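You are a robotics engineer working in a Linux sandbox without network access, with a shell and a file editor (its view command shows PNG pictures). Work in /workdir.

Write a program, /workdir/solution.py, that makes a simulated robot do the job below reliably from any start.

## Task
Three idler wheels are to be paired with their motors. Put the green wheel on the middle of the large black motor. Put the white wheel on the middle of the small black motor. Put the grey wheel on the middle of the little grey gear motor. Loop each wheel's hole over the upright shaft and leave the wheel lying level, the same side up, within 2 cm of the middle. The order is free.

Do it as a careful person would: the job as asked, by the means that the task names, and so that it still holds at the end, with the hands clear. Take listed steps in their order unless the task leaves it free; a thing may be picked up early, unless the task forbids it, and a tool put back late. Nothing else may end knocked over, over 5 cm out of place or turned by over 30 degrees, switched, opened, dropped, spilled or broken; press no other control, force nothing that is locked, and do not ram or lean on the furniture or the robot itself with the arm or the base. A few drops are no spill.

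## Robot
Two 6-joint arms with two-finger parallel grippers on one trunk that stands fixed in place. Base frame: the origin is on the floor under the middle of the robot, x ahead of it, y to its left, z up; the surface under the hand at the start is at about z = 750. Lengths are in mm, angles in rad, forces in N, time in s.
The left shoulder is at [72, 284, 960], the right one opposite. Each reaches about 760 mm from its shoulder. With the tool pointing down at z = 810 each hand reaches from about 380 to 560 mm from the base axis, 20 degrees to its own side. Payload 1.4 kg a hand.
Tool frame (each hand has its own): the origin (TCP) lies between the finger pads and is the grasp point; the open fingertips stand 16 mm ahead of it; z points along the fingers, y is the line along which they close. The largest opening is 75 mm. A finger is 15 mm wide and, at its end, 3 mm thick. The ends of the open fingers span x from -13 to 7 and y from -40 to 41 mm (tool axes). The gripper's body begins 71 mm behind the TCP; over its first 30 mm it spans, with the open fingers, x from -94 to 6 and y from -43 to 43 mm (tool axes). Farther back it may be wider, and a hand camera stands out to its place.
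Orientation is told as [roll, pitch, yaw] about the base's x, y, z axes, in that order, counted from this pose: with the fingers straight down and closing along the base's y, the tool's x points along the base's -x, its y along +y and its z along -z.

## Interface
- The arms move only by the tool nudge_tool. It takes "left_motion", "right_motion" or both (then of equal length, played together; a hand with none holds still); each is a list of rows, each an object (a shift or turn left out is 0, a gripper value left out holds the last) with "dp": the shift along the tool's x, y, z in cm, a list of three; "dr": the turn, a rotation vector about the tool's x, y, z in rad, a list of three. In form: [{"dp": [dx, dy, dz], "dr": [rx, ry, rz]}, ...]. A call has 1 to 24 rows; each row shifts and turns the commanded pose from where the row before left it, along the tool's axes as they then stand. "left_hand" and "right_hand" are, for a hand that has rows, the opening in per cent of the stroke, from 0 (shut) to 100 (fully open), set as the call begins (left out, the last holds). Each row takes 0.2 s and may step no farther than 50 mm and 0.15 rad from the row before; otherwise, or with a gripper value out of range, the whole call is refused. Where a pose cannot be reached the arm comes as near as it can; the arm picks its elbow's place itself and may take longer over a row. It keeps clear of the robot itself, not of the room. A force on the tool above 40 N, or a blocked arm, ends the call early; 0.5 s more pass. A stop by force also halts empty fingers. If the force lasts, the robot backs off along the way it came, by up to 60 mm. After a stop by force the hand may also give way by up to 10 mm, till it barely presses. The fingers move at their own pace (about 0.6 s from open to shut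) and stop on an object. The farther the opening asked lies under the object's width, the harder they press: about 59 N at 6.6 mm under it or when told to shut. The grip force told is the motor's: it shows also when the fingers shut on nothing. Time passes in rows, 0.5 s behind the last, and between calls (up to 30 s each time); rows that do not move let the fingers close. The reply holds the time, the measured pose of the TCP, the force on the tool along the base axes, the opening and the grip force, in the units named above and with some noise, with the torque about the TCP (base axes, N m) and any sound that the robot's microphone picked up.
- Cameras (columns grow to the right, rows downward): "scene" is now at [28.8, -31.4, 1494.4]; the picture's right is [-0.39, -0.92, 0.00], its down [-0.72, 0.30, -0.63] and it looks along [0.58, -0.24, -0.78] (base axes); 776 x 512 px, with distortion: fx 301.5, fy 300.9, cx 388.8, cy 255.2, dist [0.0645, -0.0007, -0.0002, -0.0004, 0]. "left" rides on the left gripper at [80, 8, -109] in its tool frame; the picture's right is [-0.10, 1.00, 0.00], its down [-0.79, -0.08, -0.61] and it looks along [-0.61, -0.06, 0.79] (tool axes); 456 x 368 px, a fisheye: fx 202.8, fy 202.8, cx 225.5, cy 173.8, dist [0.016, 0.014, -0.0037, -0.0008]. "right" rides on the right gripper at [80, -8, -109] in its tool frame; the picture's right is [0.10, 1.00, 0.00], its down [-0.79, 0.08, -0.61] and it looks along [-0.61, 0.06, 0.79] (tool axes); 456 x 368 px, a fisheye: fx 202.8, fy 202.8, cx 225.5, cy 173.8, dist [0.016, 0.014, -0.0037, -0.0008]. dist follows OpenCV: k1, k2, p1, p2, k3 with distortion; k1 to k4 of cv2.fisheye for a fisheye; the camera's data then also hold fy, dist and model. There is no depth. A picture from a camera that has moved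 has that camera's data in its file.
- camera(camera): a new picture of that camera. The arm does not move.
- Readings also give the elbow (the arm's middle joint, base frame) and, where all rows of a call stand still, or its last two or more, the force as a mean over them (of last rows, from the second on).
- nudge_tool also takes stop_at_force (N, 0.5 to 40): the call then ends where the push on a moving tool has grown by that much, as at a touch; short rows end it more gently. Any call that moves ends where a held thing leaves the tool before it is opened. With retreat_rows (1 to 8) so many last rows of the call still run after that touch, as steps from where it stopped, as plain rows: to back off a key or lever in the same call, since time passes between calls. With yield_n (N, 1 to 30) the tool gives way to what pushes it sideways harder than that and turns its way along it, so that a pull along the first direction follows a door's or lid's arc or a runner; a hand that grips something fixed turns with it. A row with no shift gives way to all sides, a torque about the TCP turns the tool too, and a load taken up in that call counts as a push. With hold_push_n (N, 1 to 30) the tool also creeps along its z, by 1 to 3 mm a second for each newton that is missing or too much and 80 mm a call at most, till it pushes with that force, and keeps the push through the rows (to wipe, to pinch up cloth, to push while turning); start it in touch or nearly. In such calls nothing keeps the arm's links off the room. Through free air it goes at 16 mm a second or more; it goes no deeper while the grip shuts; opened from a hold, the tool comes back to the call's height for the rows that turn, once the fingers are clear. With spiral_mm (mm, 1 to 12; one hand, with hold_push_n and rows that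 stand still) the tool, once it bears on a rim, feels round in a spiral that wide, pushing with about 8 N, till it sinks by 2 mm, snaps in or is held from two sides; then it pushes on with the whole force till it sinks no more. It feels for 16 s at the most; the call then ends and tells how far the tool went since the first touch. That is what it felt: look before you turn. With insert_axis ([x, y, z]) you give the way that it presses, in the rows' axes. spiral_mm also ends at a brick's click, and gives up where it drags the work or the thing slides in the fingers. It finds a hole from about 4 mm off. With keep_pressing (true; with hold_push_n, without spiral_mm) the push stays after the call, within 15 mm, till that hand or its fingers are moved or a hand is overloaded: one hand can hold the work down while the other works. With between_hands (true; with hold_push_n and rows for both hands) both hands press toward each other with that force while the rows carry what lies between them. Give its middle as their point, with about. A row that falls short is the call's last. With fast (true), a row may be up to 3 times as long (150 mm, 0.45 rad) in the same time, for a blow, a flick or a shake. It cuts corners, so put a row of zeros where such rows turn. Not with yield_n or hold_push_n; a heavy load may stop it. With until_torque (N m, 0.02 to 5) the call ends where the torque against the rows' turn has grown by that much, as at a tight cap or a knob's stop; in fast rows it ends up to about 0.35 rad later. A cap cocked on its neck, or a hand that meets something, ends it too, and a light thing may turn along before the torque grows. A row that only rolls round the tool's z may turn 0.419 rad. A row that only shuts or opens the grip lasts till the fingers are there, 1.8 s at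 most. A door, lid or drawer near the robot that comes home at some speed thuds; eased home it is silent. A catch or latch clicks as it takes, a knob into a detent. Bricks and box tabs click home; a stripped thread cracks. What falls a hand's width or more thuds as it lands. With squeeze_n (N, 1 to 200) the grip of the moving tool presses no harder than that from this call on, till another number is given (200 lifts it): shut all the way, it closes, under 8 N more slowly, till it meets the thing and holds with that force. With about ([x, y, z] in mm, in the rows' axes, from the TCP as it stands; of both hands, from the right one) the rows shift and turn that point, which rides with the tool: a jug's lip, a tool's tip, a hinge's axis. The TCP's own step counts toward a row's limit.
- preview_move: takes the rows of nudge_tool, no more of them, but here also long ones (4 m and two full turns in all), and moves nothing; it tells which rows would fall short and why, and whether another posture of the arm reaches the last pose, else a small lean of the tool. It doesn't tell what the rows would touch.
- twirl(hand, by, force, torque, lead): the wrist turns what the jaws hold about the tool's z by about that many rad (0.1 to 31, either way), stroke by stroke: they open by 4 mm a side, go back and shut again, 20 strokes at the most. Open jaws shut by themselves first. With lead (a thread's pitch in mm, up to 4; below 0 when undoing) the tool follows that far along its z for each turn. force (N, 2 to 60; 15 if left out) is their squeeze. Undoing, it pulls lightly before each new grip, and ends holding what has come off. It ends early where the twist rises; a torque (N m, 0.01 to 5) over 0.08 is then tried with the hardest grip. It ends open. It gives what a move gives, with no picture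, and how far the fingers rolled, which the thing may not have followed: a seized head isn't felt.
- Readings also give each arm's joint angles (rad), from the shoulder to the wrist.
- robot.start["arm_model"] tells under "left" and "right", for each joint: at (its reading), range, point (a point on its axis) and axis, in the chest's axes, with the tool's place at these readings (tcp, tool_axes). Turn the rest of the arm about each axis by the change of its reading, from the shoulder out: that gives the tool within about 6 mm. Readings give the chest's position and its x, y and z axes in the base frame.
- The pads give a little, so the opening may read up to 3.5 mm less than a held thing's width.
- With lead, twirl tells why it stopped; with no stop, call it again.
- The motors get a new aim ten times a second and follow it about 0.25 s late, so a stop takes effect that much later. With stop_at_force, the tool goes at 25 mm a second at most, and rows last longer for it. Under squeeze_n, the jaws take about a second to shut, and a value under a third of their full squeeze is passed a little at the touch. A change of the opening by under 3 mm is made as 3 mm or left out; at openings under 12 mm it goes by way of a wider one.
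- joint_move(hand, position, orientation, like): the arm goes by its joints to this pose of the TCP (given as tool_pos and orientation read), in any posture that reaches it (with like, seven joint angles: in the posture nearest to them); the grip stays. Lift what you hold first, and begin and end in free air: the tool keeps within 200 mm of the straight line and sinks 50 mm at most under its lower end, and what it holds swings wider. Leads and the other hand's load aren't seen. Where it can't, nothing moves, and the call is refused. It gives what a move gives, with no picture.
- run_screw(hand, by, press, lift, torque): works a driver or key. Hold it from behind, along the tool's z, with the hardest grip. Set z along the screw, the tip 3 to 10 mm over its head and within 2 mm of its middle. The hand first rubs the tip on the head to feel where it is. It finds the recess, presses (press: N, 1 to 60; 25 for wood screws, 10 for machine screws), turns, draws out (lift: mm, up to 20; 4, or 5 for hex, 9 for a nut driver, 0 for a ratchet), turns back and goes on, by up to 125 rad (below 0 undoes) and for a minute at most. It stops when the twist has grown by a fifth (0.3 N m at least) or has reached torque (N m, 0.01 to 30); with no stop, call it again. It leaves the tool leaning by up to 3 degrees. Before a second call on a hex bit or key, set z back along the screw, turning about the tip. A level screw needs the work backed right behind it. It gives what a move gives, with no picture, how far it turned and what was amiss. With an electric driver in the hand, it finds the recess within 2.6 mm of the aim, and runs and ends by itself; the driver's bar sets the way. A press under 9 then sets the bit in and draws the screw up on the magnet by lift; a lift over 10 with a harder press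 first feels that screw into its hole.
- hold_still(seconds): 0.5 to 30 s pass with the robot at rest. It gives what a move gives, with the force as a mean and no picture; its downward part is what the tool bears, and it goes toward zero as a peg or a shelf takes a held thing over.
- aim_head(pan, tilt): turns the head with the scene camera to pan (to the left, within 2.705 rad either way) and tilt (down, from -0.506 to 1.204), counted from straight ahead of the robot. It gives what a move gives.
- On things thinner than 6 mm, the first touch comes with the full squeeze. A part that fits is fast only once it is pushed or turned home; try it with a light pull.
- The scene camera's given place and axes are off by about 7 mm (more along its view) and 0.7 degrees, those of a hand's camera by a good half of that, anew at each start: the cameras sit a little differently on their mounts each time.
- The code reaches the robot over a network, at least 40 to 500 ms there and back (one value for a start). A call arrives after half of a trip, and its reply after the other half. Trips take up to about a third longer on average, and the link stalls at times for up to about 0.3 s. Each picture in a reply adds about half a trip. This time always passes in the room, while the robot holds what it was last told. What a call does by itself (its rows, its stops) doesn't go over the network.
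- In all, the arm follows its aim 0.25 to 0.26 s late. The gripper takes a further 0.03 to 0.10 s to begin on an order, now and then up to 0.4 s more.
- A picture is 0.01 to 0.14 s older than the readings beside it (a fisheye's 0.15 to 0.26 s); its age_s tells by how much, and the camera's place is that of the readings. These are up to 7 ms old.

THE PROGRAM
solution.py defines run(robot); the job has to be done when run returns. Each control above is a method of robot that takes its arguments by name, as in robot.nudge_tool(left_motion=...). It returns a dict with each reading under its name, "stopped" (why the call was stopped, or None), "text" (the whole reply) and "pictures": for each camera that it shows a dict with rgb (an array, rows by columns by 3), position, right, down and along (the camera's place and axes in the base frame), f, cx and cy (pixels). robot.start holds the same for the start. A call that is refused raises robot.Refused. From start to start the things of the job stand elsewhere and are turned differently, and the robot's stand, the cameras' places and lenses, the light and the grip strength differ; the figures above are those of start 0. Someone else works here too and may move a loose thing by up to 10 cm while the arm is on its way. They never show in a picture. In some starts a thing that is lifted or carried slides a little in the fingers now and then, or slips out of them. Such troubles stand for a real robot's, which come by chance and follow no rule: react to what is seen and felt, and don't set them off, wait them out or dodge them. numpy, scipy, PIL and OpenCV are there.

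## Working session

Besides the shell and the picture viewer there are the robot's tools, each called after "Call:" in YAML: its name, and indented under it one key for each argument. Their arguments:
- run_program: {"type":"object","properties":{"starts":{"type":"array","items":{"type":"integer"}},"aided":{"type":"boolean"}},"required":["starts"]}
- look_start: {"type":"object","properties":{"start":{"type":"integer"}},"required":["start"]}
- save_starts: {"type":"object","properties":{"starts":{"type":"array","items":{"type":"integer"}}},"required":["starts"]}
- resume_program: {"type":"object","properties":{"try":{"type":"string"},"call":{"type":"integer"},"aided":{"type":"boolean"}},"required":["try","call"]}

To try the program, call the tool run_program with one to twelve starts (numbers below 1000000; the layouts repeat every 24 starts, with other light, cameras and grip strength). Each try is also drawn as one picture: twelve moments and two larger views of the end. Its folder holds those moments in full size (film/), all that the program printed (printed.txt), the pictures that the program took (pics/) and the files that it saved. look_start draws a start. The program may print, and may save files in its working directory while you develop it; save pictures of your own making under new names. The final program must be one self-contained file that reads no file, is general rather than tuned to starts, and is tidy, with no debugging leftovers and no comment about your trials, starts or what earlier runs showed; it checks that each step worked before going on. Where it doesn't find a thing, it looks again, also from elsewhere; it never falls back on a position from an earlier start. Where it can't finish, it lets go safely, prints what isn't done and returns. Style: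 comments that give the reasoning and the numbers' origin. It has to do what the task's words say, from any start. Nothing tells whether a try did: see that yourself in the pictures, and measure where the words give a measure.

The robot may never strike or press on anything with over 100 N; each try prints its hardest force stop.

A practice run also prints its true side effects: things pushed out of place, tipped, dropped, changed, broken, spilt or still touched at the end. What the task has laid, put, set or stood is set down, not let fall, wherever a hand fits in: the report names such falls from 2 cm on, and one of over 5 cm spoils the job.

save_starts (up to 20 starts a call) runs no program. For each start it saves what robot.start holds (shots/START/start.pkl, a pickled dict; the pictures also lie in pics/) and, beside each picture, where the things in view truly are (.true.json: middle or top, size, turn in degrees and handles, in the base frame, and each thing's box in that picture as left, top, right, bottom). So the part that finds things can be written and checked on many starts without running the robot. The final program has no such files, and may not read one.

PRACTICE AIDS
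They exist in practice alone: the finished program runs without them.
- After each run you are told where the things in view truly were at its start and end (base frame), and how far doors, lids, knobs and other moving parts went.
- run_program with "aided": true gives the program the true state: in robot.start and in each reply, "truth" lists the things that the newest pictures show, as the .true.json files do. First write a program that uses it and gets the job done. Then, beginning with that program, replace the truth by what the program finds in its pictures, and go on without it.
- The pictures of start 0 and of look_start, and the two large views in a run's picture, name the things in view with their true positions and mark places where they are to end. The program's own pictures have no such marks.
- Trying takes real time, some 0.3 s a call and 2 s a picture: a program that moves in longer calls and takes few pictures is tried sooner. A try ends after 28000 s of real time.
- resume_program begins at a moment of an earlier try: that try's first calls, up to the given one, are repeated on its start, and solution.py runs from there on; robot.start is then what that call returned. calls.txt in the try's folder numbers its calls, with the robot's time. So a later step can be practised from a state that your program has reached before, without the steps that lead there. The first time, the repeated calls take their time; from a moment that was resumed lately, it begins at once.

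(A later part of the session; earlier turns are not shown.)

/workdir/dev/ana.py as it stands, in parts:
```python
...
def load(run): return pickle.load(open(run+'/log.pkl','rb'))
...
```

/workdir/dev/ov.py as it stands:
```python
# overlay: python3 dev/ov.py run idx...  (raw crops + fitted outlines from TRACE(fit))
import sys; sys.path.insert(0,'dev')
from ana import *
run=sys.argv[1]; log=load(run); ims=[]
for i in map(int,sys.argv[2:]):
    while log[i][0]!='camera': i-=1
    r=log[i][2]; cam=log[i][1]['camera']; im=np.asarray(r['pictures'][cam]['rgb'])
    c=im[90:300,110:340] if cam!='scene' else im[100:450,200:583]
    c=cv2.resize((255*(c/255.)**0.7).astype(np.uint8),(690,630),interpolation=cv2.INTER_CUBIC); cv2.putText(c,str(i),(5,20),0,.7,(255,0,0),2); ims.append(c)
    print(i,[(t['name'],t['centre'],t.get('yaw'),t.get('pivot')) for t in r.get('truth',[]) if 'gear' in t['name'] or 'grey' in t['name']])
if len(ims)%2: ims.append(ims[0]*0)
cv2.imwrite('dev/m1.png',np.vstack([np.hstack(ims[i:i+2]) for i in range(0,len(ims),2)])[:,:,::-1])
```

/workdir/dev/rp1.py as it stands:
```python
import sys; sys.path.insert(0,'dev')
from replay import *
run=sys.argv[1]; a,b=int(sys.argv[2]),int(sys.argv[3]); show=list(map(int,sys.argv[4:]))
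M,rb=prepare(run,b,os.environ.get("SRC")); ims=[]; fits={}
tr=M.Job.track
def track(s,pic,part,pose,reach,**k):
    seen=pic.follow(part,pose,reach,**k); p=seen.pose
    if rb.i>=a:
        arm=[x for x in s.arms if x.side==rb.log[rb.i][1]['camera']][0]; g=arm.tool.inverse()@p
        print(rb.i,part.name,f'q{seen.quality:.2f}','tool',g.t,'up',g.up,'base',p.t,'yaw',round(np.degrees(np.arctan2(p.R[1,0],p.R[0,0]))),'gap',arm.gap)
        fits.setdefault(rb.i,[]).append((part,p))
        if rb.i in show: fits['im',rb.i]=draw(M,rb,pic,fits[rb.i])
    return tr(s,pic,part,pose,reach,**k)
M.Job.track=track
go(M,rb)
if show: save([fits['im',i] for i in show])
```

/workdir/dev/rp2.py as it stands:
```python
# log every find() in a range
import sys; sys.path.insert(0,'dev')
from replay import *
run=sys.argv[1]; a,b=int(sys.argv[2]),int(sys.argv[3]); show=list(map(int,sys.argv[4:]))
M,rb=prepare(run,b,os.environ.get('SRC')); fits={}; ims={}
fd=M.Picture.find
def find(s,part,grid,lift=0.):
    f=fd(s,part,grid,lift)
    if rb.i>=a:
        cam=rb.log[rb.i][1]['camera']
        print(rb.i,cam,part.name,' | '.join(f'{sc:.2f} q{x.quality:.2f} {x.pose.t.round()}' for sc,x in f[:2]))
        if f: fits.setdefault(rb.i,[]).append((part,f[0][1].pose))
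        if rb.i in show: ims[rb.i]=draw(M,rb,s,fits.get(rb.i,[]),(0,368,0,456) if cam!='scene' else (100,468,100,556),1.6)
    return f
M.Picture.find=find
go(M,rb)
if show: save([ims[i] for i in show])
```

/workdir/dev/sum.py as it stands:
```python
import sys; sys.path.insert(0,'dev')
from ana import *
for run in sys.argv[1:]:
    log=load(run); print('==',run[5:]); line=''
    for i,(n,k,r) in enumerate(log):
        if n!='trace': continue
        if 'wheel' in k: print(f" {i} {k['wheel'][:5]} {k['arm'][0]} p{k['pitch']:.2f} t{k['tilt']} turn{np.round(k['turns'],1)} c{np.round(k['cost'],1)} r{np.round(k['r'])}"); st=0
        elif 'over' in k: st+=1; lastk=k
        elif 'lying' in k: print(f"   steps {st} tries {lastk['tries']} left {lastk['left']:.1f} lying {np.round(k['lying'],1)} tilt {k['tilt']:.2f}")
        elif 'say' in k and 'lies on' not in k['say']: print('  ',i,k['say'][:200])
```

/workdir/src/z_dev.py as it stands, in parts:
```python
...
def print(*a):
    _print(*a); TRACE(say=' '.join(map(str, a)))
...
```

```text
truly, at the end (base frame, mm): green idler wheel middle [270.0, -127.0, 807.0], turned 58.0 degrees; large stepper motor middle [268.0, -122.0, 775.0], turned 129.0 degrees; white idler wheel middle [545.0, -185.0, 796.0], turned -61.0 degrees; small stepper motor marked x middle [544.0, -180.0, 770.0], turned 121.0 degrees; grey idler wheel middle [650.0, 104.0, 779.0], turned 163.0 degrees; small gear motor middle [650.0, 102.0, 763.0], turned 28.0 degrees; boom upper link middle [512.0, -539.0, 987.0], turned to -0.0 degrees (shut 0.0, open 20.0); boom forearm middle [517.0, -508.0, 1056.0], turned to 0.0 degrees (shut 0.0, open 25.0); boom signal wire middle [535.0, -433.0, 980.0]; boom servo wire middle [547.0, -438.0, 966.0]; water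 bottle middle [310.0, -800.0, 854.0], turned 90.0 degrees; boom turntable middle [557.0, -449.0, 852.0], turned to -0.0 degrees (shut 0.0, open 20.0); boom video cable middle [581.0, -444.0, 980.0]; tight bore of the green idler wheel middle [270.0, -127.0, 809.0], slid to 0.0 (shut 0.0, open 5.0); yellow motor strap middle [348.0, -191.0, 752.0], turned 63.0 degrees; large stepper motor shaft middle [271.0, -126.0, 809.0], turned to -0.0 degrees (shut 0.0, open 360.0)
truly, parts that move: boom upper link turns from 0 (shut) to 20 (open) degrees: -0 at the start, -0 to -0 on the way, -0 at the end; tight bore of the grey idler wheel slides from 0 (shut) to 5 (open) mm: 0 at the start, 0 to 0 on the way, 0 at the end; tight bore of the white idler wheel slides from 0 (shut) to 5 (open) mm: 0 at the start, 0 to 0 on the way, 0 at the end; boom forearm turns from 0 (shut) to 25 (open) degrees: 0 at the start, 0 to 0 on the way, 0 at the end; boom turntable turns from 0 (shut) to 20 (open) degrees: -0 at the start, -0 to -0 on the way, -0 at the end; press lever turns from 0 (shut) to 125 (open) degrees: -0 at the start, -0 to -0 on the way, -0 at the end; press ram slides from 0 (shut) to 34 (open) mm: 0 at the start, 0 to 0 on the way, 0 at the end; large stepper motor shaft turns from 0 (shut) to 360 (open) degrees: 0 at the start, 0 to 0 on the way, -0 at the end
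Setback: the grey wheel is not where it just was.
The green wheel lies on the large motor.
The white wheel lies on the small motor.
The grey wheel lies on the gear motor.

start 41: the program ran to its end; ended at 309 s after 265 calls; force stops 0; side effects: none; picture: runs/015_start41/film.png
truly, at the start (base frame, mm): green idler wheel middle [555.0, -325.0, 756.0], turned -85.0 degrees; large stepper motor middle [380.0, -389.0, 775.0], turned -42.0 degrees; white idler wheel middle [455.0, -71.0, 756.0], turned -91.0 degrees; small stepper motor marked x middle [563.0, -184.0, 770.0], turned -26.0 degrees; grey idler wheel middle [422.0, 47.0, 756.0], turned -21.0 degrees; small gear motor middle [628.0, 37.0, 763.0], turned -63.0 degrees; large stepper motor shaft middle [377.0, -386.0, 809.0], turned to 0.0 degrees (shut 0.0, open 360.0); yellow motor strap middle [348.0, -302.0, 752.0], turned 63.0 degrees; boom signal wire middle [535.0, -433.0, 980.0]; brown prototype board middle [350.0, -226.0, 752.0], turned 59.0 degrees; boom servo wire middle [547.0, -438.0, 966.0]; tight bore of the grey idler wheel middle [422.0, 47.0, 758.0], slid to 0.0 (shut 0.0, open 5.0); black cable clip middle [334.0, -168.0, 755.0], turned 63.0 degrees; boom turntable middle [557.0, -449.0, 852.0], turned to -0.0 degrees (shut 0.0, open 20.0); boom video cable middle [581.0, -444.0, 980.0]; boom upper link middle [512.0, -539.0, 987.0], turned to -0.0 degrees (shut 0.0, open 20.0)
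truly, at the end (base frame, mm): green idler wheel middle [379.0, -387.0, 807.0], turned -40.0 degrees; large stepper motor middle [380.0, -389.0, 775.0], turned -42.0 degrees; white idler wheel middle [557.0, -183.0, 796.0], turned -108.0 degrees; small stepper motor marked x middle [563.0, -184.0, 770.0], turned -26.0 degrees; grey idler wheel middle [627.0, 39.0, 779.0], turned 21.0 degrees; small gear motor middle [625.0, 38.0, 763.0], turned -62.0 degrees; large stepper motor shaft middle [377.0, -386.0, 809.0], turned to -0.0 degrees (shut 0.0, open 360.0); tight bore of the green idler wheel middle [379.0, -387.0, 809.0], slid to 0.0 (shut 0.0, open 5.0); yellow motor strap middle [348.0, -302.0, 752.0], turned 63.0 degrees; boom upper link middle [512.0, -539.0, 987.0], turned to -0.0 degrees (shut 0.0, open 20.0); boom forearm middle [517.0, -508.0, 1056.0], turned to 0.0 degrees (shut 0.0, open 25.0); boom signal wire middle [535.0, -433.0, 980.0]; boom servo wire middle [547.0, -438.0, 966.0]; brown prototype board middle [350.0, -226.0, 752.0], turned 59.0 degrees; boom turntable middle [557.0, -449.0, 852.0], turned to -0.0 degrees (shut 0.0, open 20.0); boom video cable middle [581.0, -444.0, 980.0]
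truly, parts that move: large stepper motor shaft turns from 0 (shut) to 360 (open) degrees: 0 at the start, 0 to 0 on the way, -0 at the end; tight bore of the grey idler wheel slides from 0 (shut) to 5 (open) mm: 0 at the start, 0 to 0 on the way, 0 at the end; boom turntable turns from 0 (shut) to 20 (open) degrees: -0 at the start, -0 to -0 on the way, -0 at the end; boom upper link turns from 0 (shut) to 20 (open) degrees: -0 at the start, -0 to -0 on the way, -0 at the end; boom forearm turns from 0 (shut) to 25 (open) degrees: 0 at the start, 0 to 0 on the way, 0 at the end; gear motor shaft turns from 0 (shut) to 360 (open) degrees: 0 at the start, 0 to 0 on the way, 0 at the end; lens focus ring turns from 0 (shut) to 120 (open) degrees: 0 at the start, 0 to 0 on the way, 0 at the end; tight bore of the white idler wheel slides from 0 (shut) to 5 (open) mm: 0 at the start, 0 to 0 on the way, 0 at the end
The white wheel lies on the small motor.
Setback: the grey wheel is not where it just was.
Setback: the fingers did not get round the grey wheel.
The grey wheel lies on the gear motor.
The green wheel lies on the large motor.

start 42: the program ran to its end; ended at 362 s after 267 calls; force stops 0; side effects: none; picture: runs/015_start42/film.png
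truly, at the start (base frame, mm): green idler wheel middle [611.0, -6.0, 756.0], turned -125.0 degrees; large stepper motor middle [416.0, -147.0, 775.0], turned -72.0 degrees; white idler wheel middle [378.0, 145.0, 756.0], turned 74.0 degrees; small stepper motor marked x middle [722.0, 68.0, 770.0], turned 2.0 degrees; grey idler wheel middle [355.0, 279.0, 756.0], turned 176.0 degrees; small gear motor middle [709.0, 177.0, 763.0], turned -86.0 degrees; tight bore of the grey idler wheel middle [355.0, 279.0, 758.0], slid to 0.0 (shut 0.0, open 5.0); black cable clip middle [384.0, 72.0, 755.0], turned 63.0 degrees; large stepper motor shaft middle [415.0, -143.0, 809.0], turned to 0.0 degrees (shut 0.0, open 360.0); brown prototype board middle [400.0, 14.0, 752.0], turned 59.0 degrees; yellow motor strap middle [398.0, -62.0, 752.0], turned 63.0 degrees; gear motor shaft middle [711.0, 178.0, 783.0], turned to 0.0 degrees (shut 0.0, open 360.0); press lever middle [666.0, 480.0, 1031.0], turned to -0.0 degrees (shut 0.0, open 125.0)
truly, at the end (base frame, mm): green idler wheel middle [417.0, -141.0, 807.0], turned -129.0 degrees; large stepper motor middle [416.0, -147.0, 775.0], turned -72.0 degrees; white idler wheel middle [719.0, 68.0, 796.0], turned 81.0 degrees; small stepper motor marked x middle [723.0, 68.0, 770.0], turned 2.0 degrees; grey idler wheel middle [706.0, 180.0, 779.0], turned 169.0 degrees; small gear motor middle [703.0, 180.0, 763.0], turned -81.0 degrees; water bottle middle [360.0, -750.0, 854.0], turned 90.0 degrees; boom upper link middle [562.0, -489.0, 987.0], turned to -0.0 degrees (shut 0.0, open 20.0); boom forearm middle [567.0, -458.0, 1056.0], turned to 0.0 degrees (shut 0.0, open 25.0); boom signal wire middle [585.0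, -383.0, 980.0]; boom servo wire middle [597.0, -388.0, 966.0]; large stepper motor shaft middle [415.0, -143.0, 809.0], turned to 0.0 degrees (shut 0.0, open 360.0); tight bore of the green idler wheel middle [417.0, -141.0, 809.0], slid to 0.0 (shut 0.0, open 5.0); boom turntable middle [607.0, -399.0, 852.0], turned to -0.0 degrees (shut 0.0, open 20.0); boom video cable middle [631.0, -394.0, 980.0]; black base cable middle [598.0, -485.0, 781.0]
truly, parts that move: tight bore of the grey idler wheel slides from 0 (shut) to 5 (open) mm: 0 at the start, 0 to 0 on the way, 0 at the end; large stepper motor shaft turns from 0 (shut) to 360 (open) degrees: 0 at the start, 0 to 0 on the way, 0 at the end; gear motor shaft turns from 0 (shut) to 360 (open) degrees: 0 at the start, 0 to 0 on the way, 0 at the end; press lever turns from 0 (shut) to 125 (open) degrees: -0 at the start, -0 to -0 on the way, -0 at the end; boom upper link turns from 0 (shut) to 20 (open) degrees: -0 at the start, -0 to -0 on the way, -0 at the end; boom forearm turns from 0 (shut) to 25 (open) degrees: 0 at the start, 0 to 0 on the way, 0 at the end; boom turntable turns from 0 (shut) to 20 (open) degrees: -0 at the start, -0 to -0 on the way, -0 at the end; camera head turns from 0 (shut) to 40 (open) degrees: 0 at the start, 0 to 0 on the way, 0 at the end
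The green wheel lies on the large motor.
The grey wheel lies on the gear motor.
The white wheel lies on the small motor.

start 43: the program ran to its end; ended at 260 s after 238 calls; force stops 0; side effects: none; picture: runs/015_start43/film.png
truly, at the start (base frame, mm): green idler wheel middle [552.0, 133.0, 756.0], turned 38.0 degrees; large stepper motor middle [356.0, -34.0, 775.0], turned -166.0 degrees; white idler wheel middle [345.0, 258.0, 756.0], turned 73.0 degrees; small stepper motor marked x middle [531.0, 258.0, 770.0], turned 113.0 degrees; grey idler wheel middle [432.0, 361.0, 756.0], turned -68.0 degrees; small gear motor middle [622.0, 271.0, 763.0], turned 4.0 degrees; large stepper motor shaft middle [360.0, -33.0, 809.0], turned to 0.0 degrees (shut 0.0, open 360.0); yellow motor strap middle [348.0, 44.0, 752.0], turned 63.0 degrees; brown prototype board middle [350.0, 120.0, 752.0], turned 59.0 degrees; black cable clip middle [334.0, 179.0, 755.0], turned 63.0 degrees; tight bore of the white idler wheel middle [345.0, 258.0, 758.0], slid to 0.0 (shut 0.0, open 5.0); boom signal wire middle [535.0, -333.0, 980.0]; boom servo wire middle [547.0, -338.0, 966.0]; press lever middle [616.0, 530.0, 1031.0], turned to -0.0 degrees (shut 0.0, open 125.0); boom turntable middle [557.0, -349.0, 852.0], turned to -0.0 degrees (shut 0.0, open 20.0); gear motor shaft middle [622.0, 273.0, 783.0], turned to 0.0 degrees (shut 0.0, open 360.0)
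truly, at the end (base frame, mm): green idler wheel middle [360.0, -34.0, 807.0], turned -5.0 degrees; large stepper motor middle [356.0, -34.0, 775.0], turned -166.0 degrees; white idler wheel middle [532.0, 255.0, 796.0], turned 76.0 degrees; small stepper motor marked x middle [531.0, 258.0, 770.0], turned 113.0 degrees; grey idler wheel middle [609.0, 272.0, 779.0], turned -94.0 degrees; small gear motor middle [609.0, 270.0, 763.0], turned 16.0 degrees; water bottle middle [310.0, -700.0, 854.0], turned 90.0 degrees; boom upper link middle [512.0, -439.0, 987.0], turned to -0.0 degrees (shut 0.0, open 20.0); boom forearm middle [517.0, -408.0, 1056.0], turned to 0.0 degrees (shut 0.0, open 25.0); boom signal wire middle [535.0, -333.0, 980.0]; boom servo wire middle [547.0, -338.0, 966.0]; black cable clip middle [334.0, 179.0, 755.0], turned 63.0 degrees; boom turntable middle [557.0, -349.0, 852.0], turned to -0.0 degrees (shut 0.0, open 20.0); red link wire middle [567.0, -492.0, 822.0]; black base cable middle [548.0, -435.0, 781.0]; boom video cable middle [581.0, -344.0, 980.0]
truly, parts that move: large stepper motor shaft turns from 0 (shut) to 360 (open) degrees: 0 at the start, 0 to 0 on the way, -0 at the end; tight bore of the white idler wheel slides from 0 (shut) to 5 (open) mm: 0 at the start, 0 to 0 on the way, 0 at the end; press lever turns from 0 (shut) to 125 (open) degrees: -0 at the start, -0 to -0 on the way, -0 at the end; boom turntable turns from 0 (shut) to 20 (open) degrees: -0 at the start, -0 to -0 on the way, -0 at the end; gear motor shaft turns from 0 (shut) to 360 (open) degrees: 0 at the start, 0 to 0 on the way, -0 at the end; boom upper link turns from 0 (shut) to 20 (open) degrees: -0 at the start, -0 to -0 on the way, -0 at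 the end; boom forearm turns from 0 (shut) to 25 (open) degrees: 0 at the start, 0 to 0 on the way, 0 at the end; tight bore of the grey idler wheel slides from 0 (shut) to 5 (open) mm: 0 at the start, 0 to 0 on the way, 0 at the end
The white wheel lies on the small motor.
The green wheel lies on the large motor.
The grey wheel lies on the gear motor.

start 45: the program ran to its end; ended at 185 s after 162 calls; force stops 0; side effects: none; picture: runs/015_start45/film.png
truly, at the start (base frame, mm): green idler wheel middle [455.0, -109.0, 756.0], turned -172.0 degrees; large stepper motor middle [342.0, -210.0, 775.0], turned 72.0 degrees; white idler wheel middle [479.0, 38.0, 756.0], turned -164.0 degrees; small stepper motor marked x middle [575.0, -115.0, 770.0], turned 72.0 degrees; grey idler wheel middle [364.0, 265.0, 756.0], turned -85.0 degrees; small gear motor middle [591.0, 80.0, 763.0], turned 137.0 degrees; large stepper motor shaft middle [341.0, -214.0, 809.0], turned to 0.0 degrees (shut 0.0, open 360.0); yellow motor strap middle [365.0, -138.0, 752.0], turned 63.0 degrees; brown prototype board middle [366.0, -62.0, 752.0], turned 59.0 degrees; black cable clip middle [351.0, -4.0, 755.0], turned 63.0 degrees; tight bore of the grey idler wheel middle [364.0, 265.0, 758.0], slid to 0.0 (shut 0.0, open 5.0); tight bore of the white idler wheel middle [479.0, 38.0, 758.0], slid to 0.0 (shut 0.0, open 5.0); boom signal wire middle [585.0, -333.0, 980.0]; boom servo wire middle [597.0, -338.0, 966.0]; gear motor shaft middle [589.0, 79.0, 783.0], turned to 0.0 degrees (shut 0.0, open 360.0); boom forearm middle [567.0, -408.0, 1056.0], turned to 0.0 degrees (shut 0.0, open 25.0)
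truly, at the end (base frame, mm): green idler wheel middle [342.0, -213.0, 807.0], turned -165.0 degrees; large stepper motor middle [342.0, -210.0, 775.0], turned 72.0 degrees; white idler wheel middle [576.0, -116.0, 796.0], turned 163.0 degrees; small stepper motor marked x middle [575.0, -115.0, 770.0], turned 72.0 degrees; grey idler wheel middle [591.0, 79.0, 779.0], turned -101.0 degrees; small gear motor middle [592.0, 80.0, 763.0], turned 137.0 degrees; bottle cap middle [360.0, -700.0, 966.0], turned 90.0 degrees; water bottle middle [360.0, -700.0, 854.0], turned 90.0 degrees; large stepper motor shaft middle [341.0, -214.0, 809.0], turned to -0.0 degrees (shut 0.0, open 360.0); tight bore of the green idler wheel middle [342.0, -213.0, 809.0], slid to 0.0 (shut 0.0, open 5.0); boom upper link middle [562.0, -439.0, 987.0], turned to -0.0 degrees (shut 0.0, open 20.0); boom forearm middle [567.0, -408.0, 1056.0], turned to 0.0 degrees (shut 0.0, open 25.0); boom signal wire middle [585.0, -333.0, 980.0]; boom servo wire middle [597.0, -338.0, 966.0]; yellow motor strap middle [365.0, -138.0, 752.0], turned 63.0 degrees; boom turntable middle [607.0, -349.0, 852.0], turned to -0.0 degrees (shut 0.0, open 20.0)
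truly, parts that move: large stepper motor shaft turns from 0 (shut) to 360 (open) degrees: 0 at the start, 0 to 0 on the way, -0 at the end; tight bore of the grey idler wheel slides from 0 (shut) to 5 (open) mm: 0 at the start, 0 to 0 on the way, 0 at the end; tight bore of the white idler wheel slides from 0 (shut) to 5 (open) mm: 0 at the start, 0 to 0 on the way, 0 at the end; gear motor shaft turns from 0 (shut) to 360 (open) degrees: 0 at the start, 0 to 0 on the way, 0 at the end; boom forearm turns from 0 (shut) to 25 (open) degrees: 0 at the start, 0 to 0 on the way, 0 at the end; boom upper link turns from 0 (shut) to 20 (open) degrees: -0 at the start, -0 to -0 on the way, -0 at the end; boom turntable turns from 0 (shut) to 20 (open) degrees: -0 at the start, -0 to -0 on the way, -0 at the end; shaft of the small stepper motor marked x turns from 0 (shut) to 360 (open) degrees: 0 at the start, 0 to 0 on the way, 0 at the end
The grey wheel lies on the gear motor.
The green wheel lies on the large motor.
The white wheel lies on the small motor.

start 46: the program ran to its end; ended at 292 s after 225 calls; force stops 0; side effects: none; picture: runs/015_start46/film.png
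truly, at the start (base frame, mm): green idler wheel middle [552.0, -118.0, 756.0], turned 113.0 degrees; large stepper motor middle [340.0, -164.0, 775.0], turned -107.0 degrees; white idler wheel middle [362.0, 174.0, 756.0], turned 170.0 degrees; small stepper motor marked x middle [635.0, 93.0, 770.0], turned -62.0 degrees; grey idler wheel middle [472.0, 258.0, 756.0], turned -1.0 degrees; small gear motor middle [589.0, 219.0, 763.0], turned -92.0 degrees; boom upper link middle [512.0, -489.0, 987.0], turned to -0.0 degrees (shut 0.0, open 20.0); boom forearm middle [517.0, -458.0, 1056.0], turned to 0.0 degrees (shut 0.0, open 25.0); boom signal wire middle [535.0, -383.0, 980.0]; boom servo wire middle [547.0, -388.0, 966.0]; boom video cable middle [581.0, -394.0, 980.0]; black cable clip middle [334.0, 54.0, 755.0], turned 63.0 degrees; boom turntable middle [557.0, -399.0, 852.0], turned to -0.0 degrees (shut 0.0, open 20.0); bottle cap middle [310.0, -750.0, 966.0], turned 90.0 degrees; brown prototype board middle [350.0, -4.0, 752.0], turned 59.0 degrees; large stepper motor shaft middle [341.0, -160.0, 809.0], turned to 0.0 degrees (shut 0.0, open 360.0)
truly, at the end (base frame, mm): green idler wheel middle [342.0, -160.0, 807.0], turned 119.0 degrees; large stepper motor middle [340.0, -164.0, 775.0], turned -107.0 degrees; white idler wheel middle [635.0, 98.0, 796.0], turned 175.0 degrees; small stepper motor marked x middle [635.0, 93.0, 770.0], turned -62.0 degrees; grey idler wheel middle [594.0, 219.0, 779.0], turned -4.0 degrees; small gear motor middle [592.0, 219.0, 763.0], turned -92.0 degrees; water bottle middle [310.0, -750.0, 854.0], turned 90.0 degrees; boom upper link middle [512.0, -489.0, 987.0], turned to -0.0 degrees (shut 0.0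, open 20.0); boom forearm middle [517.0, -458.0, 1056.0], turned to 0.0 degrees (shut 0.0, open 25.0); boom signal wire middle [535.0, -383.0, 980.0]; boom servo wire middle [547.0, -388.0, 966.0]; large stepper motor shaft middle [341.0, -160.0, 809.0], turned to -0.0 degrees (shut 0.0, open 360.0); tight bore of the green idler wheel middle [342.0, -160.0, 809.0], slid to 0.0 (shut 0.0, open 5.0); boom turntable middle [557.0, -399.0, 852.0], turned to -0.0 degrees (shut 0.0, open 20.0); boom video cable middle [581.0, -394.0, 980.0]; black base cable middle [548.0, -485.0, 781.0]
truly, parts that move: boom upper link turns from 0 (shut) to 20 (open) degrees: -0 at the start, -0 to -0 on the way, -0 at the end; boom forearm turns from 0 (shut) to 25 (open) degrees: 0 at the start, 0 to 0 on the way, 0 at the end; boom turntable turns from 0 (shut) to 20 (open) degrees: -0 at the start, -0 to -0 on the way, -0 at the end; large stepper motor shaft turns from 0 (shut) to 360 (open) degrees: 0 at the start, 0 to 0 on the way, -0 at the end; camera head turns from 0 (shut) to 40 (open) degrees: 0 at the start, 0 to 0 on the way, 0 at the end; lens focus ring turns from 0 (shut) to 120 (open) degrees: 0 at the start, 0 to 0 on the way, 0 at the end; tight bore of the green idler wheel slides from 0 (shut) to 5 (open) mm: 0 at the start, 0 to 0 on the way, 0 at the end; tight bore of the white idler wheel slides from 0 (shut) to 5 (open) mm: 0 at the start, 0 to 0 on the way, 0 at the end
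The green wheel lies on the large motor.
The grey wheel lies on the gear motor.
Setback: the white wheel is not where it just was.
The small motor is no longer where it stood.
The white wheel lies on the small motor.

start 47: the program ran to its end; ended at 318 s after 232 calls; force stops 0; side effects: none; picture: runs/015_start47/film.png
truly, at the start (base frame, mm): green idler wheel middle [569.0, -238.0, 756.0], turned 32.0 degrees; large stepper motor middle [378.0, -320.0, 775.0], turned 38.0 degrees; white idler wheel middle [396.0, 16.0, 756.0], turned 157.0 degrees; small stepper motor marked x middle [561.0, -49.0, 770.0], turned -83.0 degrees; grey idler wheel middle [408.0, 118.0, 756.0], turned -30.0 degrees; small gear motor middle [551.0, 68.0, 763.0], turned 22.0 degrees; bottle cap middle [310.0, -700.0, 966.0], turned 90.0 degrees; boom upper link middle [512.0, -439.0, 987.0], turned to -0.0 degrees (shut 0.0, open 20.0); large stepper motor shaft middle [374.0, -323.0, 809.0], turned to 0.0 degrees (shut 0.0, open 360.0); water bottle middle [310.0, -700.0, 854.0], turned 90.0 degrees; boom forearm middle [517.0, -408.0, 1056.0], turned to 0.0 degrees (shut 0.0, open 25.0); black cable clip middle [334.0, -120.0, 755.0], turned 63.0 degrees; boom signal wire middle [535.0, -333.0, 980.0]; boom servo wire middle [547.0, -338.0, 966.0]; brown prototype board middle [350.0, -178.0, 752.0], turned 59.0 degrees; yellow motor strap middle [348.0, -254.0, 752.0], turned 63.0 degrees
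truly, at the end (base frame, mm): green idler wheel middle [377.0, -322.0, 807.0], turned 90.0 degrees; large stepper motor middle [378.0, -320.0, 775.0], turned 38.0 degrees; white idler wheel middle [563.0, -42.0, 796.0], turned 128.0 degrees; small stepper motor marked x middle [561.0, -49.0, 770.0], turned -83.0 degrees; grey idler wheel middle [550.0, 69.0, 779.0], turned -28.0 degrees; small gear motor middle [551.0, 68.0, 763.0], turned 22.0 degrees; bottle cap middle [310.0, -700.0, 966.0], turned 90.0 degrees; large stepper motor shaft middle [374.0, -323.0, 809.0], turned to 0.0 degrees (shut 0.0, open 360.0); tight bore of the green idler wheel middle [377.0, -322.0, 809.0], slid to 0.0 (shut 0.0, open 5.0); water bottle middle [310.0, -700.0, 854.0], turned 90.0 degrees; boom upper link middle [512.0, -439.0, 987.0], turned to -0.0 degrees (shut 0.0, open 20.0); boom forearm middle [517.0, -408.0, 1056.0], turned to 0.0 degrees (shut 0.0, open 25.0); yellow motor strap middle [348.0, -254.0, 752.0], turned 63.0 degrees; boom signal wire middle [535.0, -333.0, 980.0]; boom servo wire middle [547.0, -338.0, 966.0]; brown prototype board middle [350.0, -178.0, 752.0], turned 59.0 degrees
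truly, parts that move: boom upper link turns from 0 (shut) to 20 (open) degrees: -0 at the start, -0 to -0 on the way, -0 at the end; large stepper motor shaft turns from 0 (shut) to 360 (open) degrees: 0 at the start, 0 to 0 on the way, 0 at the end; boom forearm turns from 0 (shut) to 25 (open) degrees: 0 at the start, 0 to 0 on the way, 0 at the end; boom turntable turns from 0 (shut) to 20 (open) degrees: -0 at the start, -0 to -0 on the way, -0 at the end; tight bore of the grey idler wheel slides from 0 (shut) to 5 (open) mm: 0 at the start, 0 to 0 on the way, 0 at the end; tight bore of the white idler wheel slides from 0 (shut) to 5 (open) mm: 0 at the start, 0 to 0 on the way, 0 at the end; gear motor shaft turns from 0 (shut) to 360 (open) degrees: 0 at the start, 0 to 0 on the way, -0 at the end; shaft of the small stepper motor marked x turns from 0 (shut) to 360 (open) degrees: -0 at the start, -0 to -0 on the way, 0 at the end
The grey wheel lies on the gear motor.
The white wheel has been moved.
Setback: the bench has changed on the way to the white wheel.
The white wheel has been moved.
Setback: the bench has changed on the way to the white wheel.
The white wheel has been moved.
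Setback: the bench has changed on the way to the white wheel.
The white wheel has been moved.
Setback: the bench has changed on the way to the white wheel.
The white wheel has been moved.
Setback: the bench has changed on the way to the white wheel.
The white wheel lies on the small motor.
The green wheel lies on the large motor.
```

```bash
cd /workdir && python3 dev/sum.py runs/015_start{35,36,41,42,43,46,47} | cut -c1-130 | grep -v "passed its limit" 
```

```text
== 015_start35
 10 green r p0.64 t0.0 turn[0. 0.] c[0. 0.] r[613. 379.]
   17 Setback: the green wheel is not where it just was.
 29 green l p0.72 t0.0 turn[ 0.  -0.2] c[0.  0.4] r[620. 558.]
   steps 9 tries 0 left 0.0 lying [1.8 0.4 0.2] tilt 0.01
 113 grey  l p0.72 t0.0 turn[0.5 0. ] c[1.1 0.1] r[532. 565.]
 150 grey  l p0.72 t0.0 turn[0.5 0. ] c[1.1 0.1] r[532. 565.]
 187 grey  l p0.72 t0.0 turn[0.5 0. ] c[1.1 0.1] r[532. 565.]
 224 grey  l p0.72 t0.0 turn[0.5 0. ] c[1.1 0.1] r[532. 565.]
 261 grey  l p0.72 t0.0 turn[0.5 0. ] c[1.1 0.1] r[532. 565.]
 297 grey  l p0.72 t0.0 turn[0.5 0. ] c[1.1 0.1] r[532. 565.]
 334 grey  l p0.72 t0.0 turn[0.5 0. ] c[1.1 0.1] r[531. 565.]
 371 grey  l p0.72 t0.0 turn[0.5 0. ] c[1.1 0.1] r[532. 565.]
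 408 grey  l p0.72 t0.0 turn[0.5 0. ] c[1.1 0.1] r[532. 565.]
 445 grey  l p0.72 t0.0 turn[0.5 0. ] c[1.1 0.1] r[532. 565.]
 482 grey  l p0.72 t0.0 turn[0.5 0. ] c[1.1 0.1] r[532. 565.]
 519 grey  l p0.72 t0.0 turn[0.5 0. ] c[1.1 0.1] r[532. 565.]
   551 Not done: the white wheel is not on the small motor.
   552 Not done: the grey wheel is not on the gear motor.
== 015_start36
 12 green r p0.64 t0.0 turn[-0.2  0. ] c[0.2 0. ] r[474. 345.]
   steps 9 tries 0 left 0.3 lying [1.9 0.3 0.6] tilt 0.01
 102 grey  r p0.72 t0.0 turn[0.2 0. ] c[0.1 0.8] r[571. 604.]
   109 Setback: the grey wheel is not where it just was.
 121 grey  r p0.72 t0.0 turn[0. 0.] c[0.  0.8] r[528. 604.]
   steps 63 tries 3 left 0.6 lying [ 0.1 -0.8  1.8] tilt 0.02
 424 white r p0.80 t0.26 turn[0.3 0. ] c[ 0.6 13.9] r[476. 705.]
   steps 10 tries 0 left 6.1 lying [6.8 1.2 1.5] tilt 0.00
== 015_start41
 10 white r p0.56 t0.0 turn[0. 0.] c[0. 0.] r[449. 504.]
   steps 7 tries 0 left -0.8 lying [-0.8 -1.1  0.5] tilt 0.00
 85 grey  l p0.80 t0.0 turn[0. 0.] c[0.4 0.8] r[441. 617.]
   92 Setback: the grey wheel is not where it just was.
 105 grey  l p0.80 t0.0 turn[0. 0.] c[0.4 0.8] r[496. 618.]
   137 Setback: the fingers did not get round the grey wheel.
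 150 grey  l p0.80 t0.0 turn[-0.5  0. ] c[1.  0.8] r[496. 618.]
   steps 31 tries 1 left 0.4 lying [0.5 1.  0.8] tilt 0.02
 323 green r p0.72 t0.0 turn[-1.  0.] c[3.  0.1] r[490. 327.]
   steps 9 tries 0 left 0.7 lying [ 1.2 -4.1  1.1] tilt 0.01
== 015_start42
 8 green r p0.72 t0.0 turn[0. 0.] c[0.3 0.1] r[637. 393.]
   steps 8 tries 0 left 0.8 lying [3.2 1.7 1.3] tilt 0.01
 88 grey  l p0.80 t0.08 turn[0. 0.] c[0.4 6.3] r[301. 672.]
   steps 54 tries 4 left 2.8 lying [ 2.1 -1.5  2.2] tilt 0.03
 358 white l p0.80 t0.26 turn[0. 0.] c[0.4 7.5] r[353. 709.]
   steps 9 tries 0 left 5.8 lying [ 2.4 -1.1  2.3] tilt 0.00
== 015_start43
 10 white l p0.56 t0.0 turn[0. 0.] c[0. 0.] r[299. 486.]
   steps 8 tries 0 left -0.4 lying [ 2.4 -0.5  0.4] tilt 0.01
 89 green l p0.56 t0.0 turn[ 0.  -0.3] c[0.  0.1] r[531. 458.]
   steps 8 tries 0 left -0.1 lying [ 0.2 -3.   1.1] tilt 0.01
 169 grey  l p0.72 t0.0 turn[ 0.  -0.2] c[0.  2.4] r[387. 576.]
   steps 42 tries 3 left 1.0 lying [-0.4 -1.9  2.9] tilt 0.01
== 015_start46
 8 green r p0.56 t0.0 turn[0. 0.] c[0. 0.] r[520. 310.]
   steps 8 tries 0 left 0.1 lying [-0.6  1.4 -0.3] tilt 0.01
 86 grey  l p0.56 t0.0 turn[0. 0.] c[0. 0.] r[408. 526.]
   steps 10 tries 0 left 2.4 lying [-4.1  1.5  3.3] tilt 0.01
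 174 white l p0.64 t0.0 turn[0. 0.] c[0. 0.] r[323. 601.]
   204 Setback: the white wheel is not where it just was.
 225 white l p0.64 t0.0 turn[-0.2  0. ] c[0.1 0. ] r[492. 601.]
   257 The small motor is no longer where it stood.
   steps 10 tries 0 left 0.1 lying [ 3.7 -2.   0.5] tilt 0.00
== 015_start47
 8 grey  l p0.64 t0.0 turn[0. 0.] c[0. 0.] r[403. 555.]
   steps 11 tries 0 left 0.7 lying [0.5 0.7 1.5] tilt 0.02
 100 white r p0.56 t0.0 turn[0.2 0. ] c[0.1 0. ] r[448. 555.]
   104 The white wheel has been moved.
   105 Setback: the bench has changed on the way to the white wheel.
 115 white r p0.56 t0.0 turn[0.2 0. ] c[0.1 0. ] r[448. 555.]
   119 The white wheel has been moved.
   120 Setback: the bench has changed on the way to the white wheel.
 130 white r p0.56 t0.0 turn[0.2 0. ] c[0.1 0. ] r[448. 555.]
   134 The white wheel has been moved.
   135 Setback: the bench has changed on the way to the white wheel.
 145 white r p0.56 t0.0 turn[0.2 0. ] c[0.1 0. ] r[448. 555.]
   149 The white wheel has been moved.
   150 Setback: the bench has changed on the way to the white wheel.
 160 white r p0.56 t0.0 turn[0.2 0. ] c[0.1 0. ] r[448. 556.]
   164 The white wheel has been moved.
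   165 Setback: the bench has changed on the way to the white wheel.
 175 white r p0.56 t0.0 turn[0.2 0. ] c[0.1 0. ] r[448. 555.]
   steps 8 tries 0 left 0.4 lying [8.  4.5 1.8] tilt 0.02
 254 green r p0.72 t0.0 turn[-1.2  0. ] c[7.4 0.1] r[518. 324.]
   steps 8 tries 0 left 0.6 lying [ 5.9 -3.3  1.5] tilt 0.01
```

View /workdir/runs/015_start35/film.png

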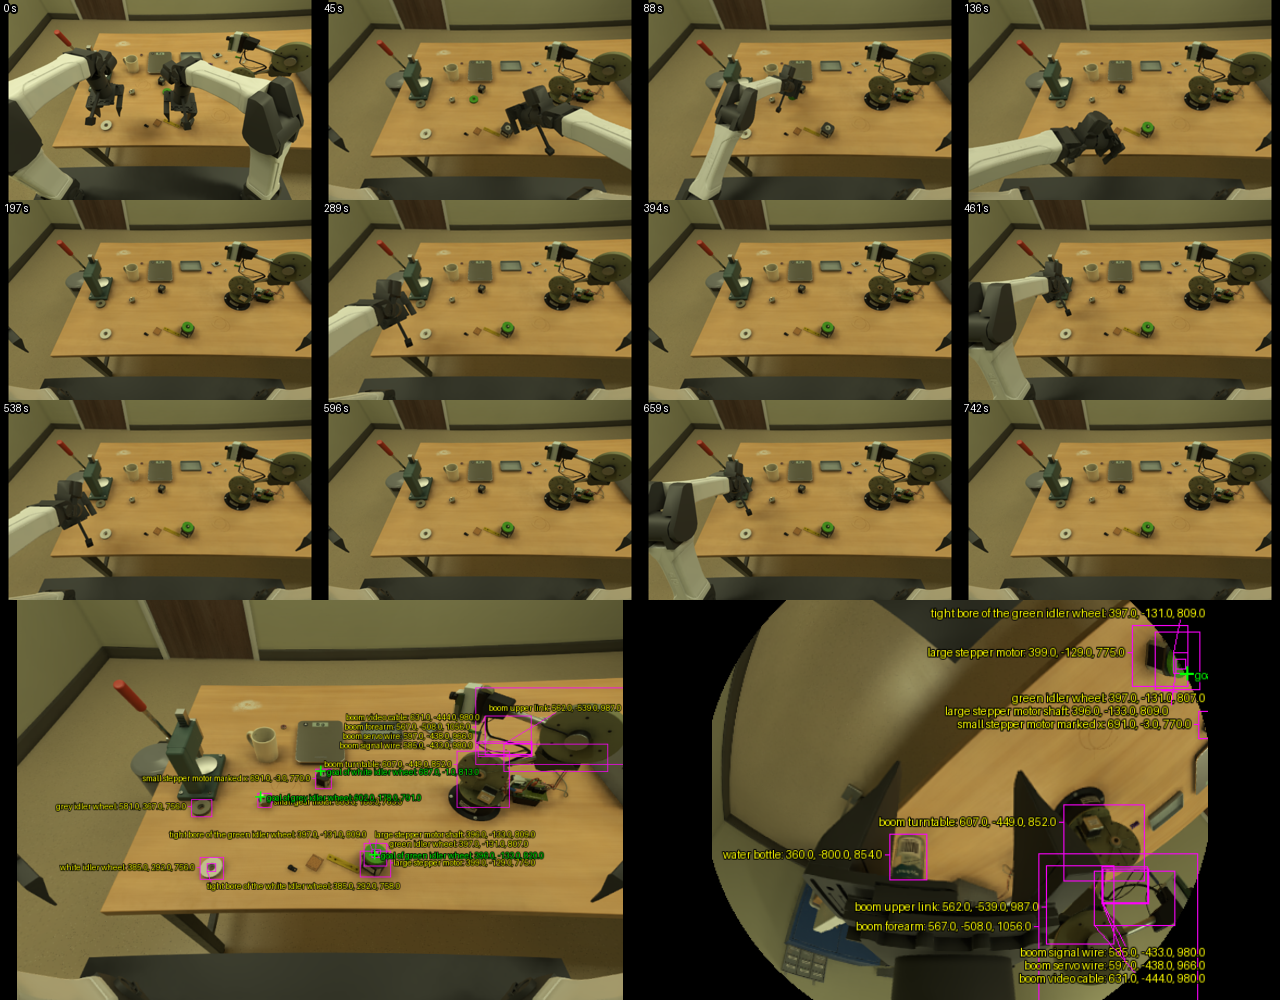

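```bash
cd /workdir && cat > dev/calls.py <<'E'
import sys; sys.path.insert(0,'dev')
from ana import *
log=load(sys.argv[1]); a,b=int(sys.argv[2]),int(sys.argv[3])
for i,(n,k,r) in enumerate(log[a:b],a):
    if n=='trace': print(i,'   ',' '.join(f'{x}={v if isinstance(v,str) else np.round(v,1)}' for x,v in k.items())[:150]); continue
    if n=='nudge_tool':
        s='left' if 'left_motion' in k else 'right'
        print(i,s[0],len(k[s+'_motion']),'pos',np.round(r[s+'_tool_pos']),'F',np.round(r[s+'_ft_force']),'gap',r[s+'_finger_gap'],(r['stopped'] or '')[:30])
    elif n=='camera': print(i,'cam',k['camera'])
E
python3 dev/calls.py runs/015_start35 113 140; python3 dev/ov.py runs/015_start35 123 129 >/dev/null
```

```text
113     wheel=grey wheel arm=left pitch=0.7 turns=[0.5 0. ] tilt=0.0 cost=[1.1 0.1] r=[531.6 564.5]
114 l 16 pos [378. 322. 890.] F [-1.  1.  2.] gap 74.6 
115 l 6 pos [543. 326. 878.] F [-4. -0.  0.] gap 74.6 
116 cam left
117 cam scene
118 l 5 pos [573. 363. 807.] F [-4. -2.  1.] gap 74.6 
119 cam left
120     pick=[-2.9 -1.9 45.5]
121 l 4 pos [581. 366. 789.] F [-1. -1.  2.] gap 74.6 
122 cam left
123     pick=[ 4.5 -3.4 26.7]
124 l 4 pos [578. 366. 779.] F [-4.  0.  9.] gap 74.2 
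125 cam left
126     pick=[ 2.4 -1.4 17.1]
127 l 5 pos [578. 366. 778.] F [-9. -2. 15.] gap 74.0 
128 cam left
129     pick=[ 2.3 -1.7 17.2]
130 l 5 pos [579. 367. 777.] F [-19.  -3.  22.] gap 73.8 
131 cam left
132     pick=[ 3.  -1.9 17. ]
133 l 5 pos [579. 367. 776.] F [-23.  -3.  28.] gap 73.5 
134 cam left
135     pick=[ 2.6 -1.7 17.2]
136 l 5 pos [574. 366. 778.] F [-0. -0.  2.] gap 74.6 stopped in row 3 (left hand): 
137     say=Setback: the left arm was stopped: stopped in row 3 (left hand): the force on the tool passed its limit at 40 N (the readings are from after the s
138 l 5 pos [574. 366. 811.] F [-0.  0. -2.] gap 74.6 
139 l 2 pos [574. 367. 824.] F [-1.  0. -2.] gap 74.6 
```

View /workdir/dev/m1.png

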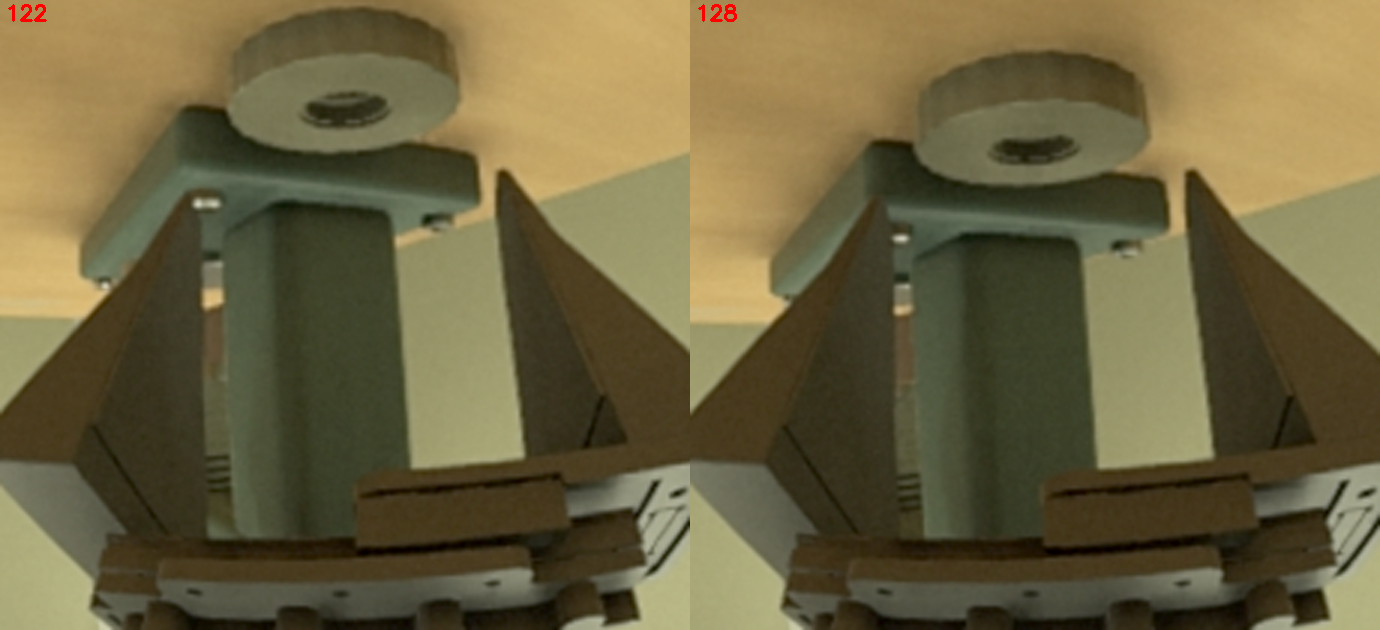

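```bash
cd /workdir && python3 dev/tplan.py runs/015_start35 runs/015_start47 && python3 - <<'E'
import sys; sys.path.insert(0,'dev')
from tplan import *
log=pickle.load(open('runs/015_start35/log.pkl','rb'))
im=np.asarray([r for n,k,r in log if n=='camera' and k['camera']=='scene'][0]['pictures']['scene']['rgb'])
c=cv2.resize(im[130:300,150:330],None,fx=4,fy=4,interpolation=cv2.INTER_CUBIC)
m=cv2.imread('dev/m0.png')[:,:630]
m=cv2.resize(m[80:280,60:272],(720,680))
cv2.imwrite('dev/m0.png',np.hstack([c[:,:,::-1],m]))
E
```

```text
015_start35 green r p 0.64 turns [0. 0.] t 0.0 c [0. 0.] r [613. 379.] 
015_start35 white l p 0.8 turns [0. 0.] t 0.26 c [0.4 6.4] r [334. 706.] 
015_start35 grey  l p 0.72 turns [0.5 0. ] t 0.0 c [1.1 0.1] r [532. 565.] 
6.5 s
015_start47 green r p 0.72 turns [-1.25  0.  ] t 0.0 c [7.4 0.1] r [518. 324.] 
015_start47 white r p 0.56 turns [0.25 0.  ] t 0.0 c [0.1 0. ] r [448. 555.] 
015_start47 grey  l p 0.64 turns [0. 0.] t 0.0 c [0. 0.] r [403. 555.] 
5.9 s
```

View /workdir/dev/m0.png

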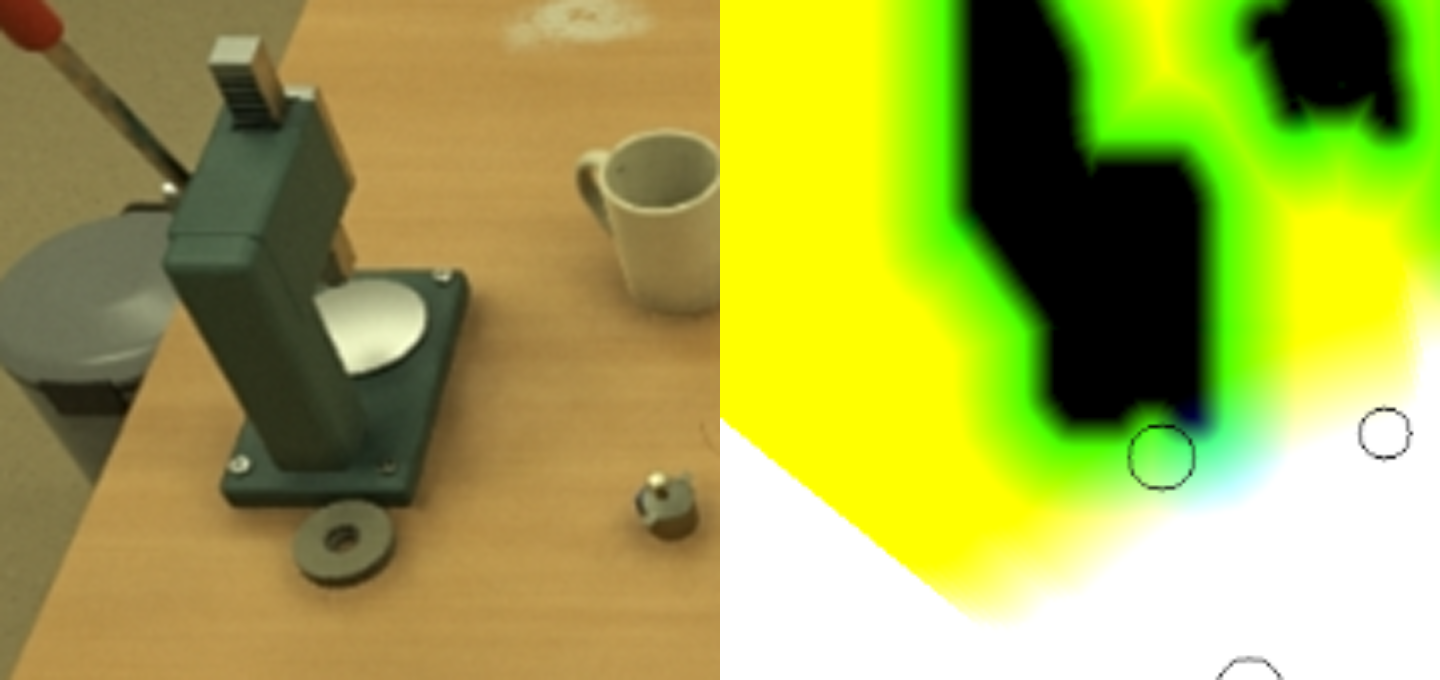

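```bash
cd /workdir && python3 dev/rp2.py runs/015_start47 100 106 103 | tail -4; cp dev/m1.png dev/m2.png; python3 dev/rp1.py runs/015_start46 190 258 203 256 | cut -c1-150; python3 -c "
import cv2,numpy as np
a=cv2.imread('dev/m2.png')[:,:730]; b=cv2.imread('dev/m1.png'); b=cv2.resize(b,None,fx=a.shape[0]/b.shape[0],fy=a.shape[0]/b.shape[0]); cv2.imwrite('dev/m1.png',np.hstack([a,b[:a.shape[0]]]))"
```

```text
The grey wheel lies on the gear motor.
103 right white wheel 0.52 q0.94 [398.  40. 769.] | 0.03 q0.35 [448. 117. 708.]
The white wheel has been moved.
Setback: the bench has changed on the way to the white wheel.
The green wheel lies on the large motor.
The grey wheel lies on the gear motor.
192 white wheel q0.71 tool [ 5.99 -0.34 19.07] up [-0.59 -0.01 -0.81] base [362.8  179.77 739.48] yaw -2 gap 54.8
199 white wheel q0.75 tool [ 6.13 -0.05 19.15] up [-0.59  0.01 -0.81] base [582.72 111.09 866.8 ] yaw 0 gap 54.8
203 white wheel q0.34 tool [ 5.19 -1.56 17.09] up [-0.59  0.02 -0.8 ] base [633.73 102.24 829.81] yaw -2 gap 54.8
Setback: the white wheel is not where it just was.
231 white wheel q0.87 tool [31.17  2.95 56.16] up [-0.6 -0.  -0.8] base [435.42 -18.28 739.33] yaw 0 gap 74.8
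234 white wheel q0.87 tool [19.55  1.89 33.19] up [-0.6 -0.  -0.8] base [436.99 -18.79 739.81] yaw -1 gap 74.8
237 white wheel q0.89 tool [16.96  0.85 22.01] up [-0.61  0.01 -0.79] base [437.86 -17.37 740.65] yaw 1 gap 74.8
240 white wheel q0.94 tool [ 7.47  1.35 17.36] up [-0.61 -0.   -0.79] base [437.67 -16.21 740.5 ] yaw 0 gap 74.8
243 white wheel q0.85 tool [ 6.22 -0.1  18.06] up [-0.6  -0.01 -0.8 ] base [437.07 -17.7  740.32] yaw 2 gap 54.8
251 white wheel q0.75 tool [ 6.62 -0.11 17.23] up [-0.6  -0.01 -0.8 ] base [583.28 114.06 864.57] yaw 44 gap 54.8
255 white wheel q0.79 tool [ 5.97  0.   17.29] up [-0.6  -0.01 -0.8 ] base [637.84 103.09 837.93] yaw 48 gap 54.8
255 small motor q0.48 tool [ 81.51   2.86 100.35] up [-0.6  -0.02 -0.8 ] base [621.55 112.72 727.23] yaw 29 gap 54.8
The small motor is no longer where it stood.Traceback (most recent call last):
  File "/workdir/dev/rp1.py", line 16, in <module>
    if show: save([fits['im',i] for i in show])
                   ~~~~^^^^^^^^
KeyError: ('im', 256)
```

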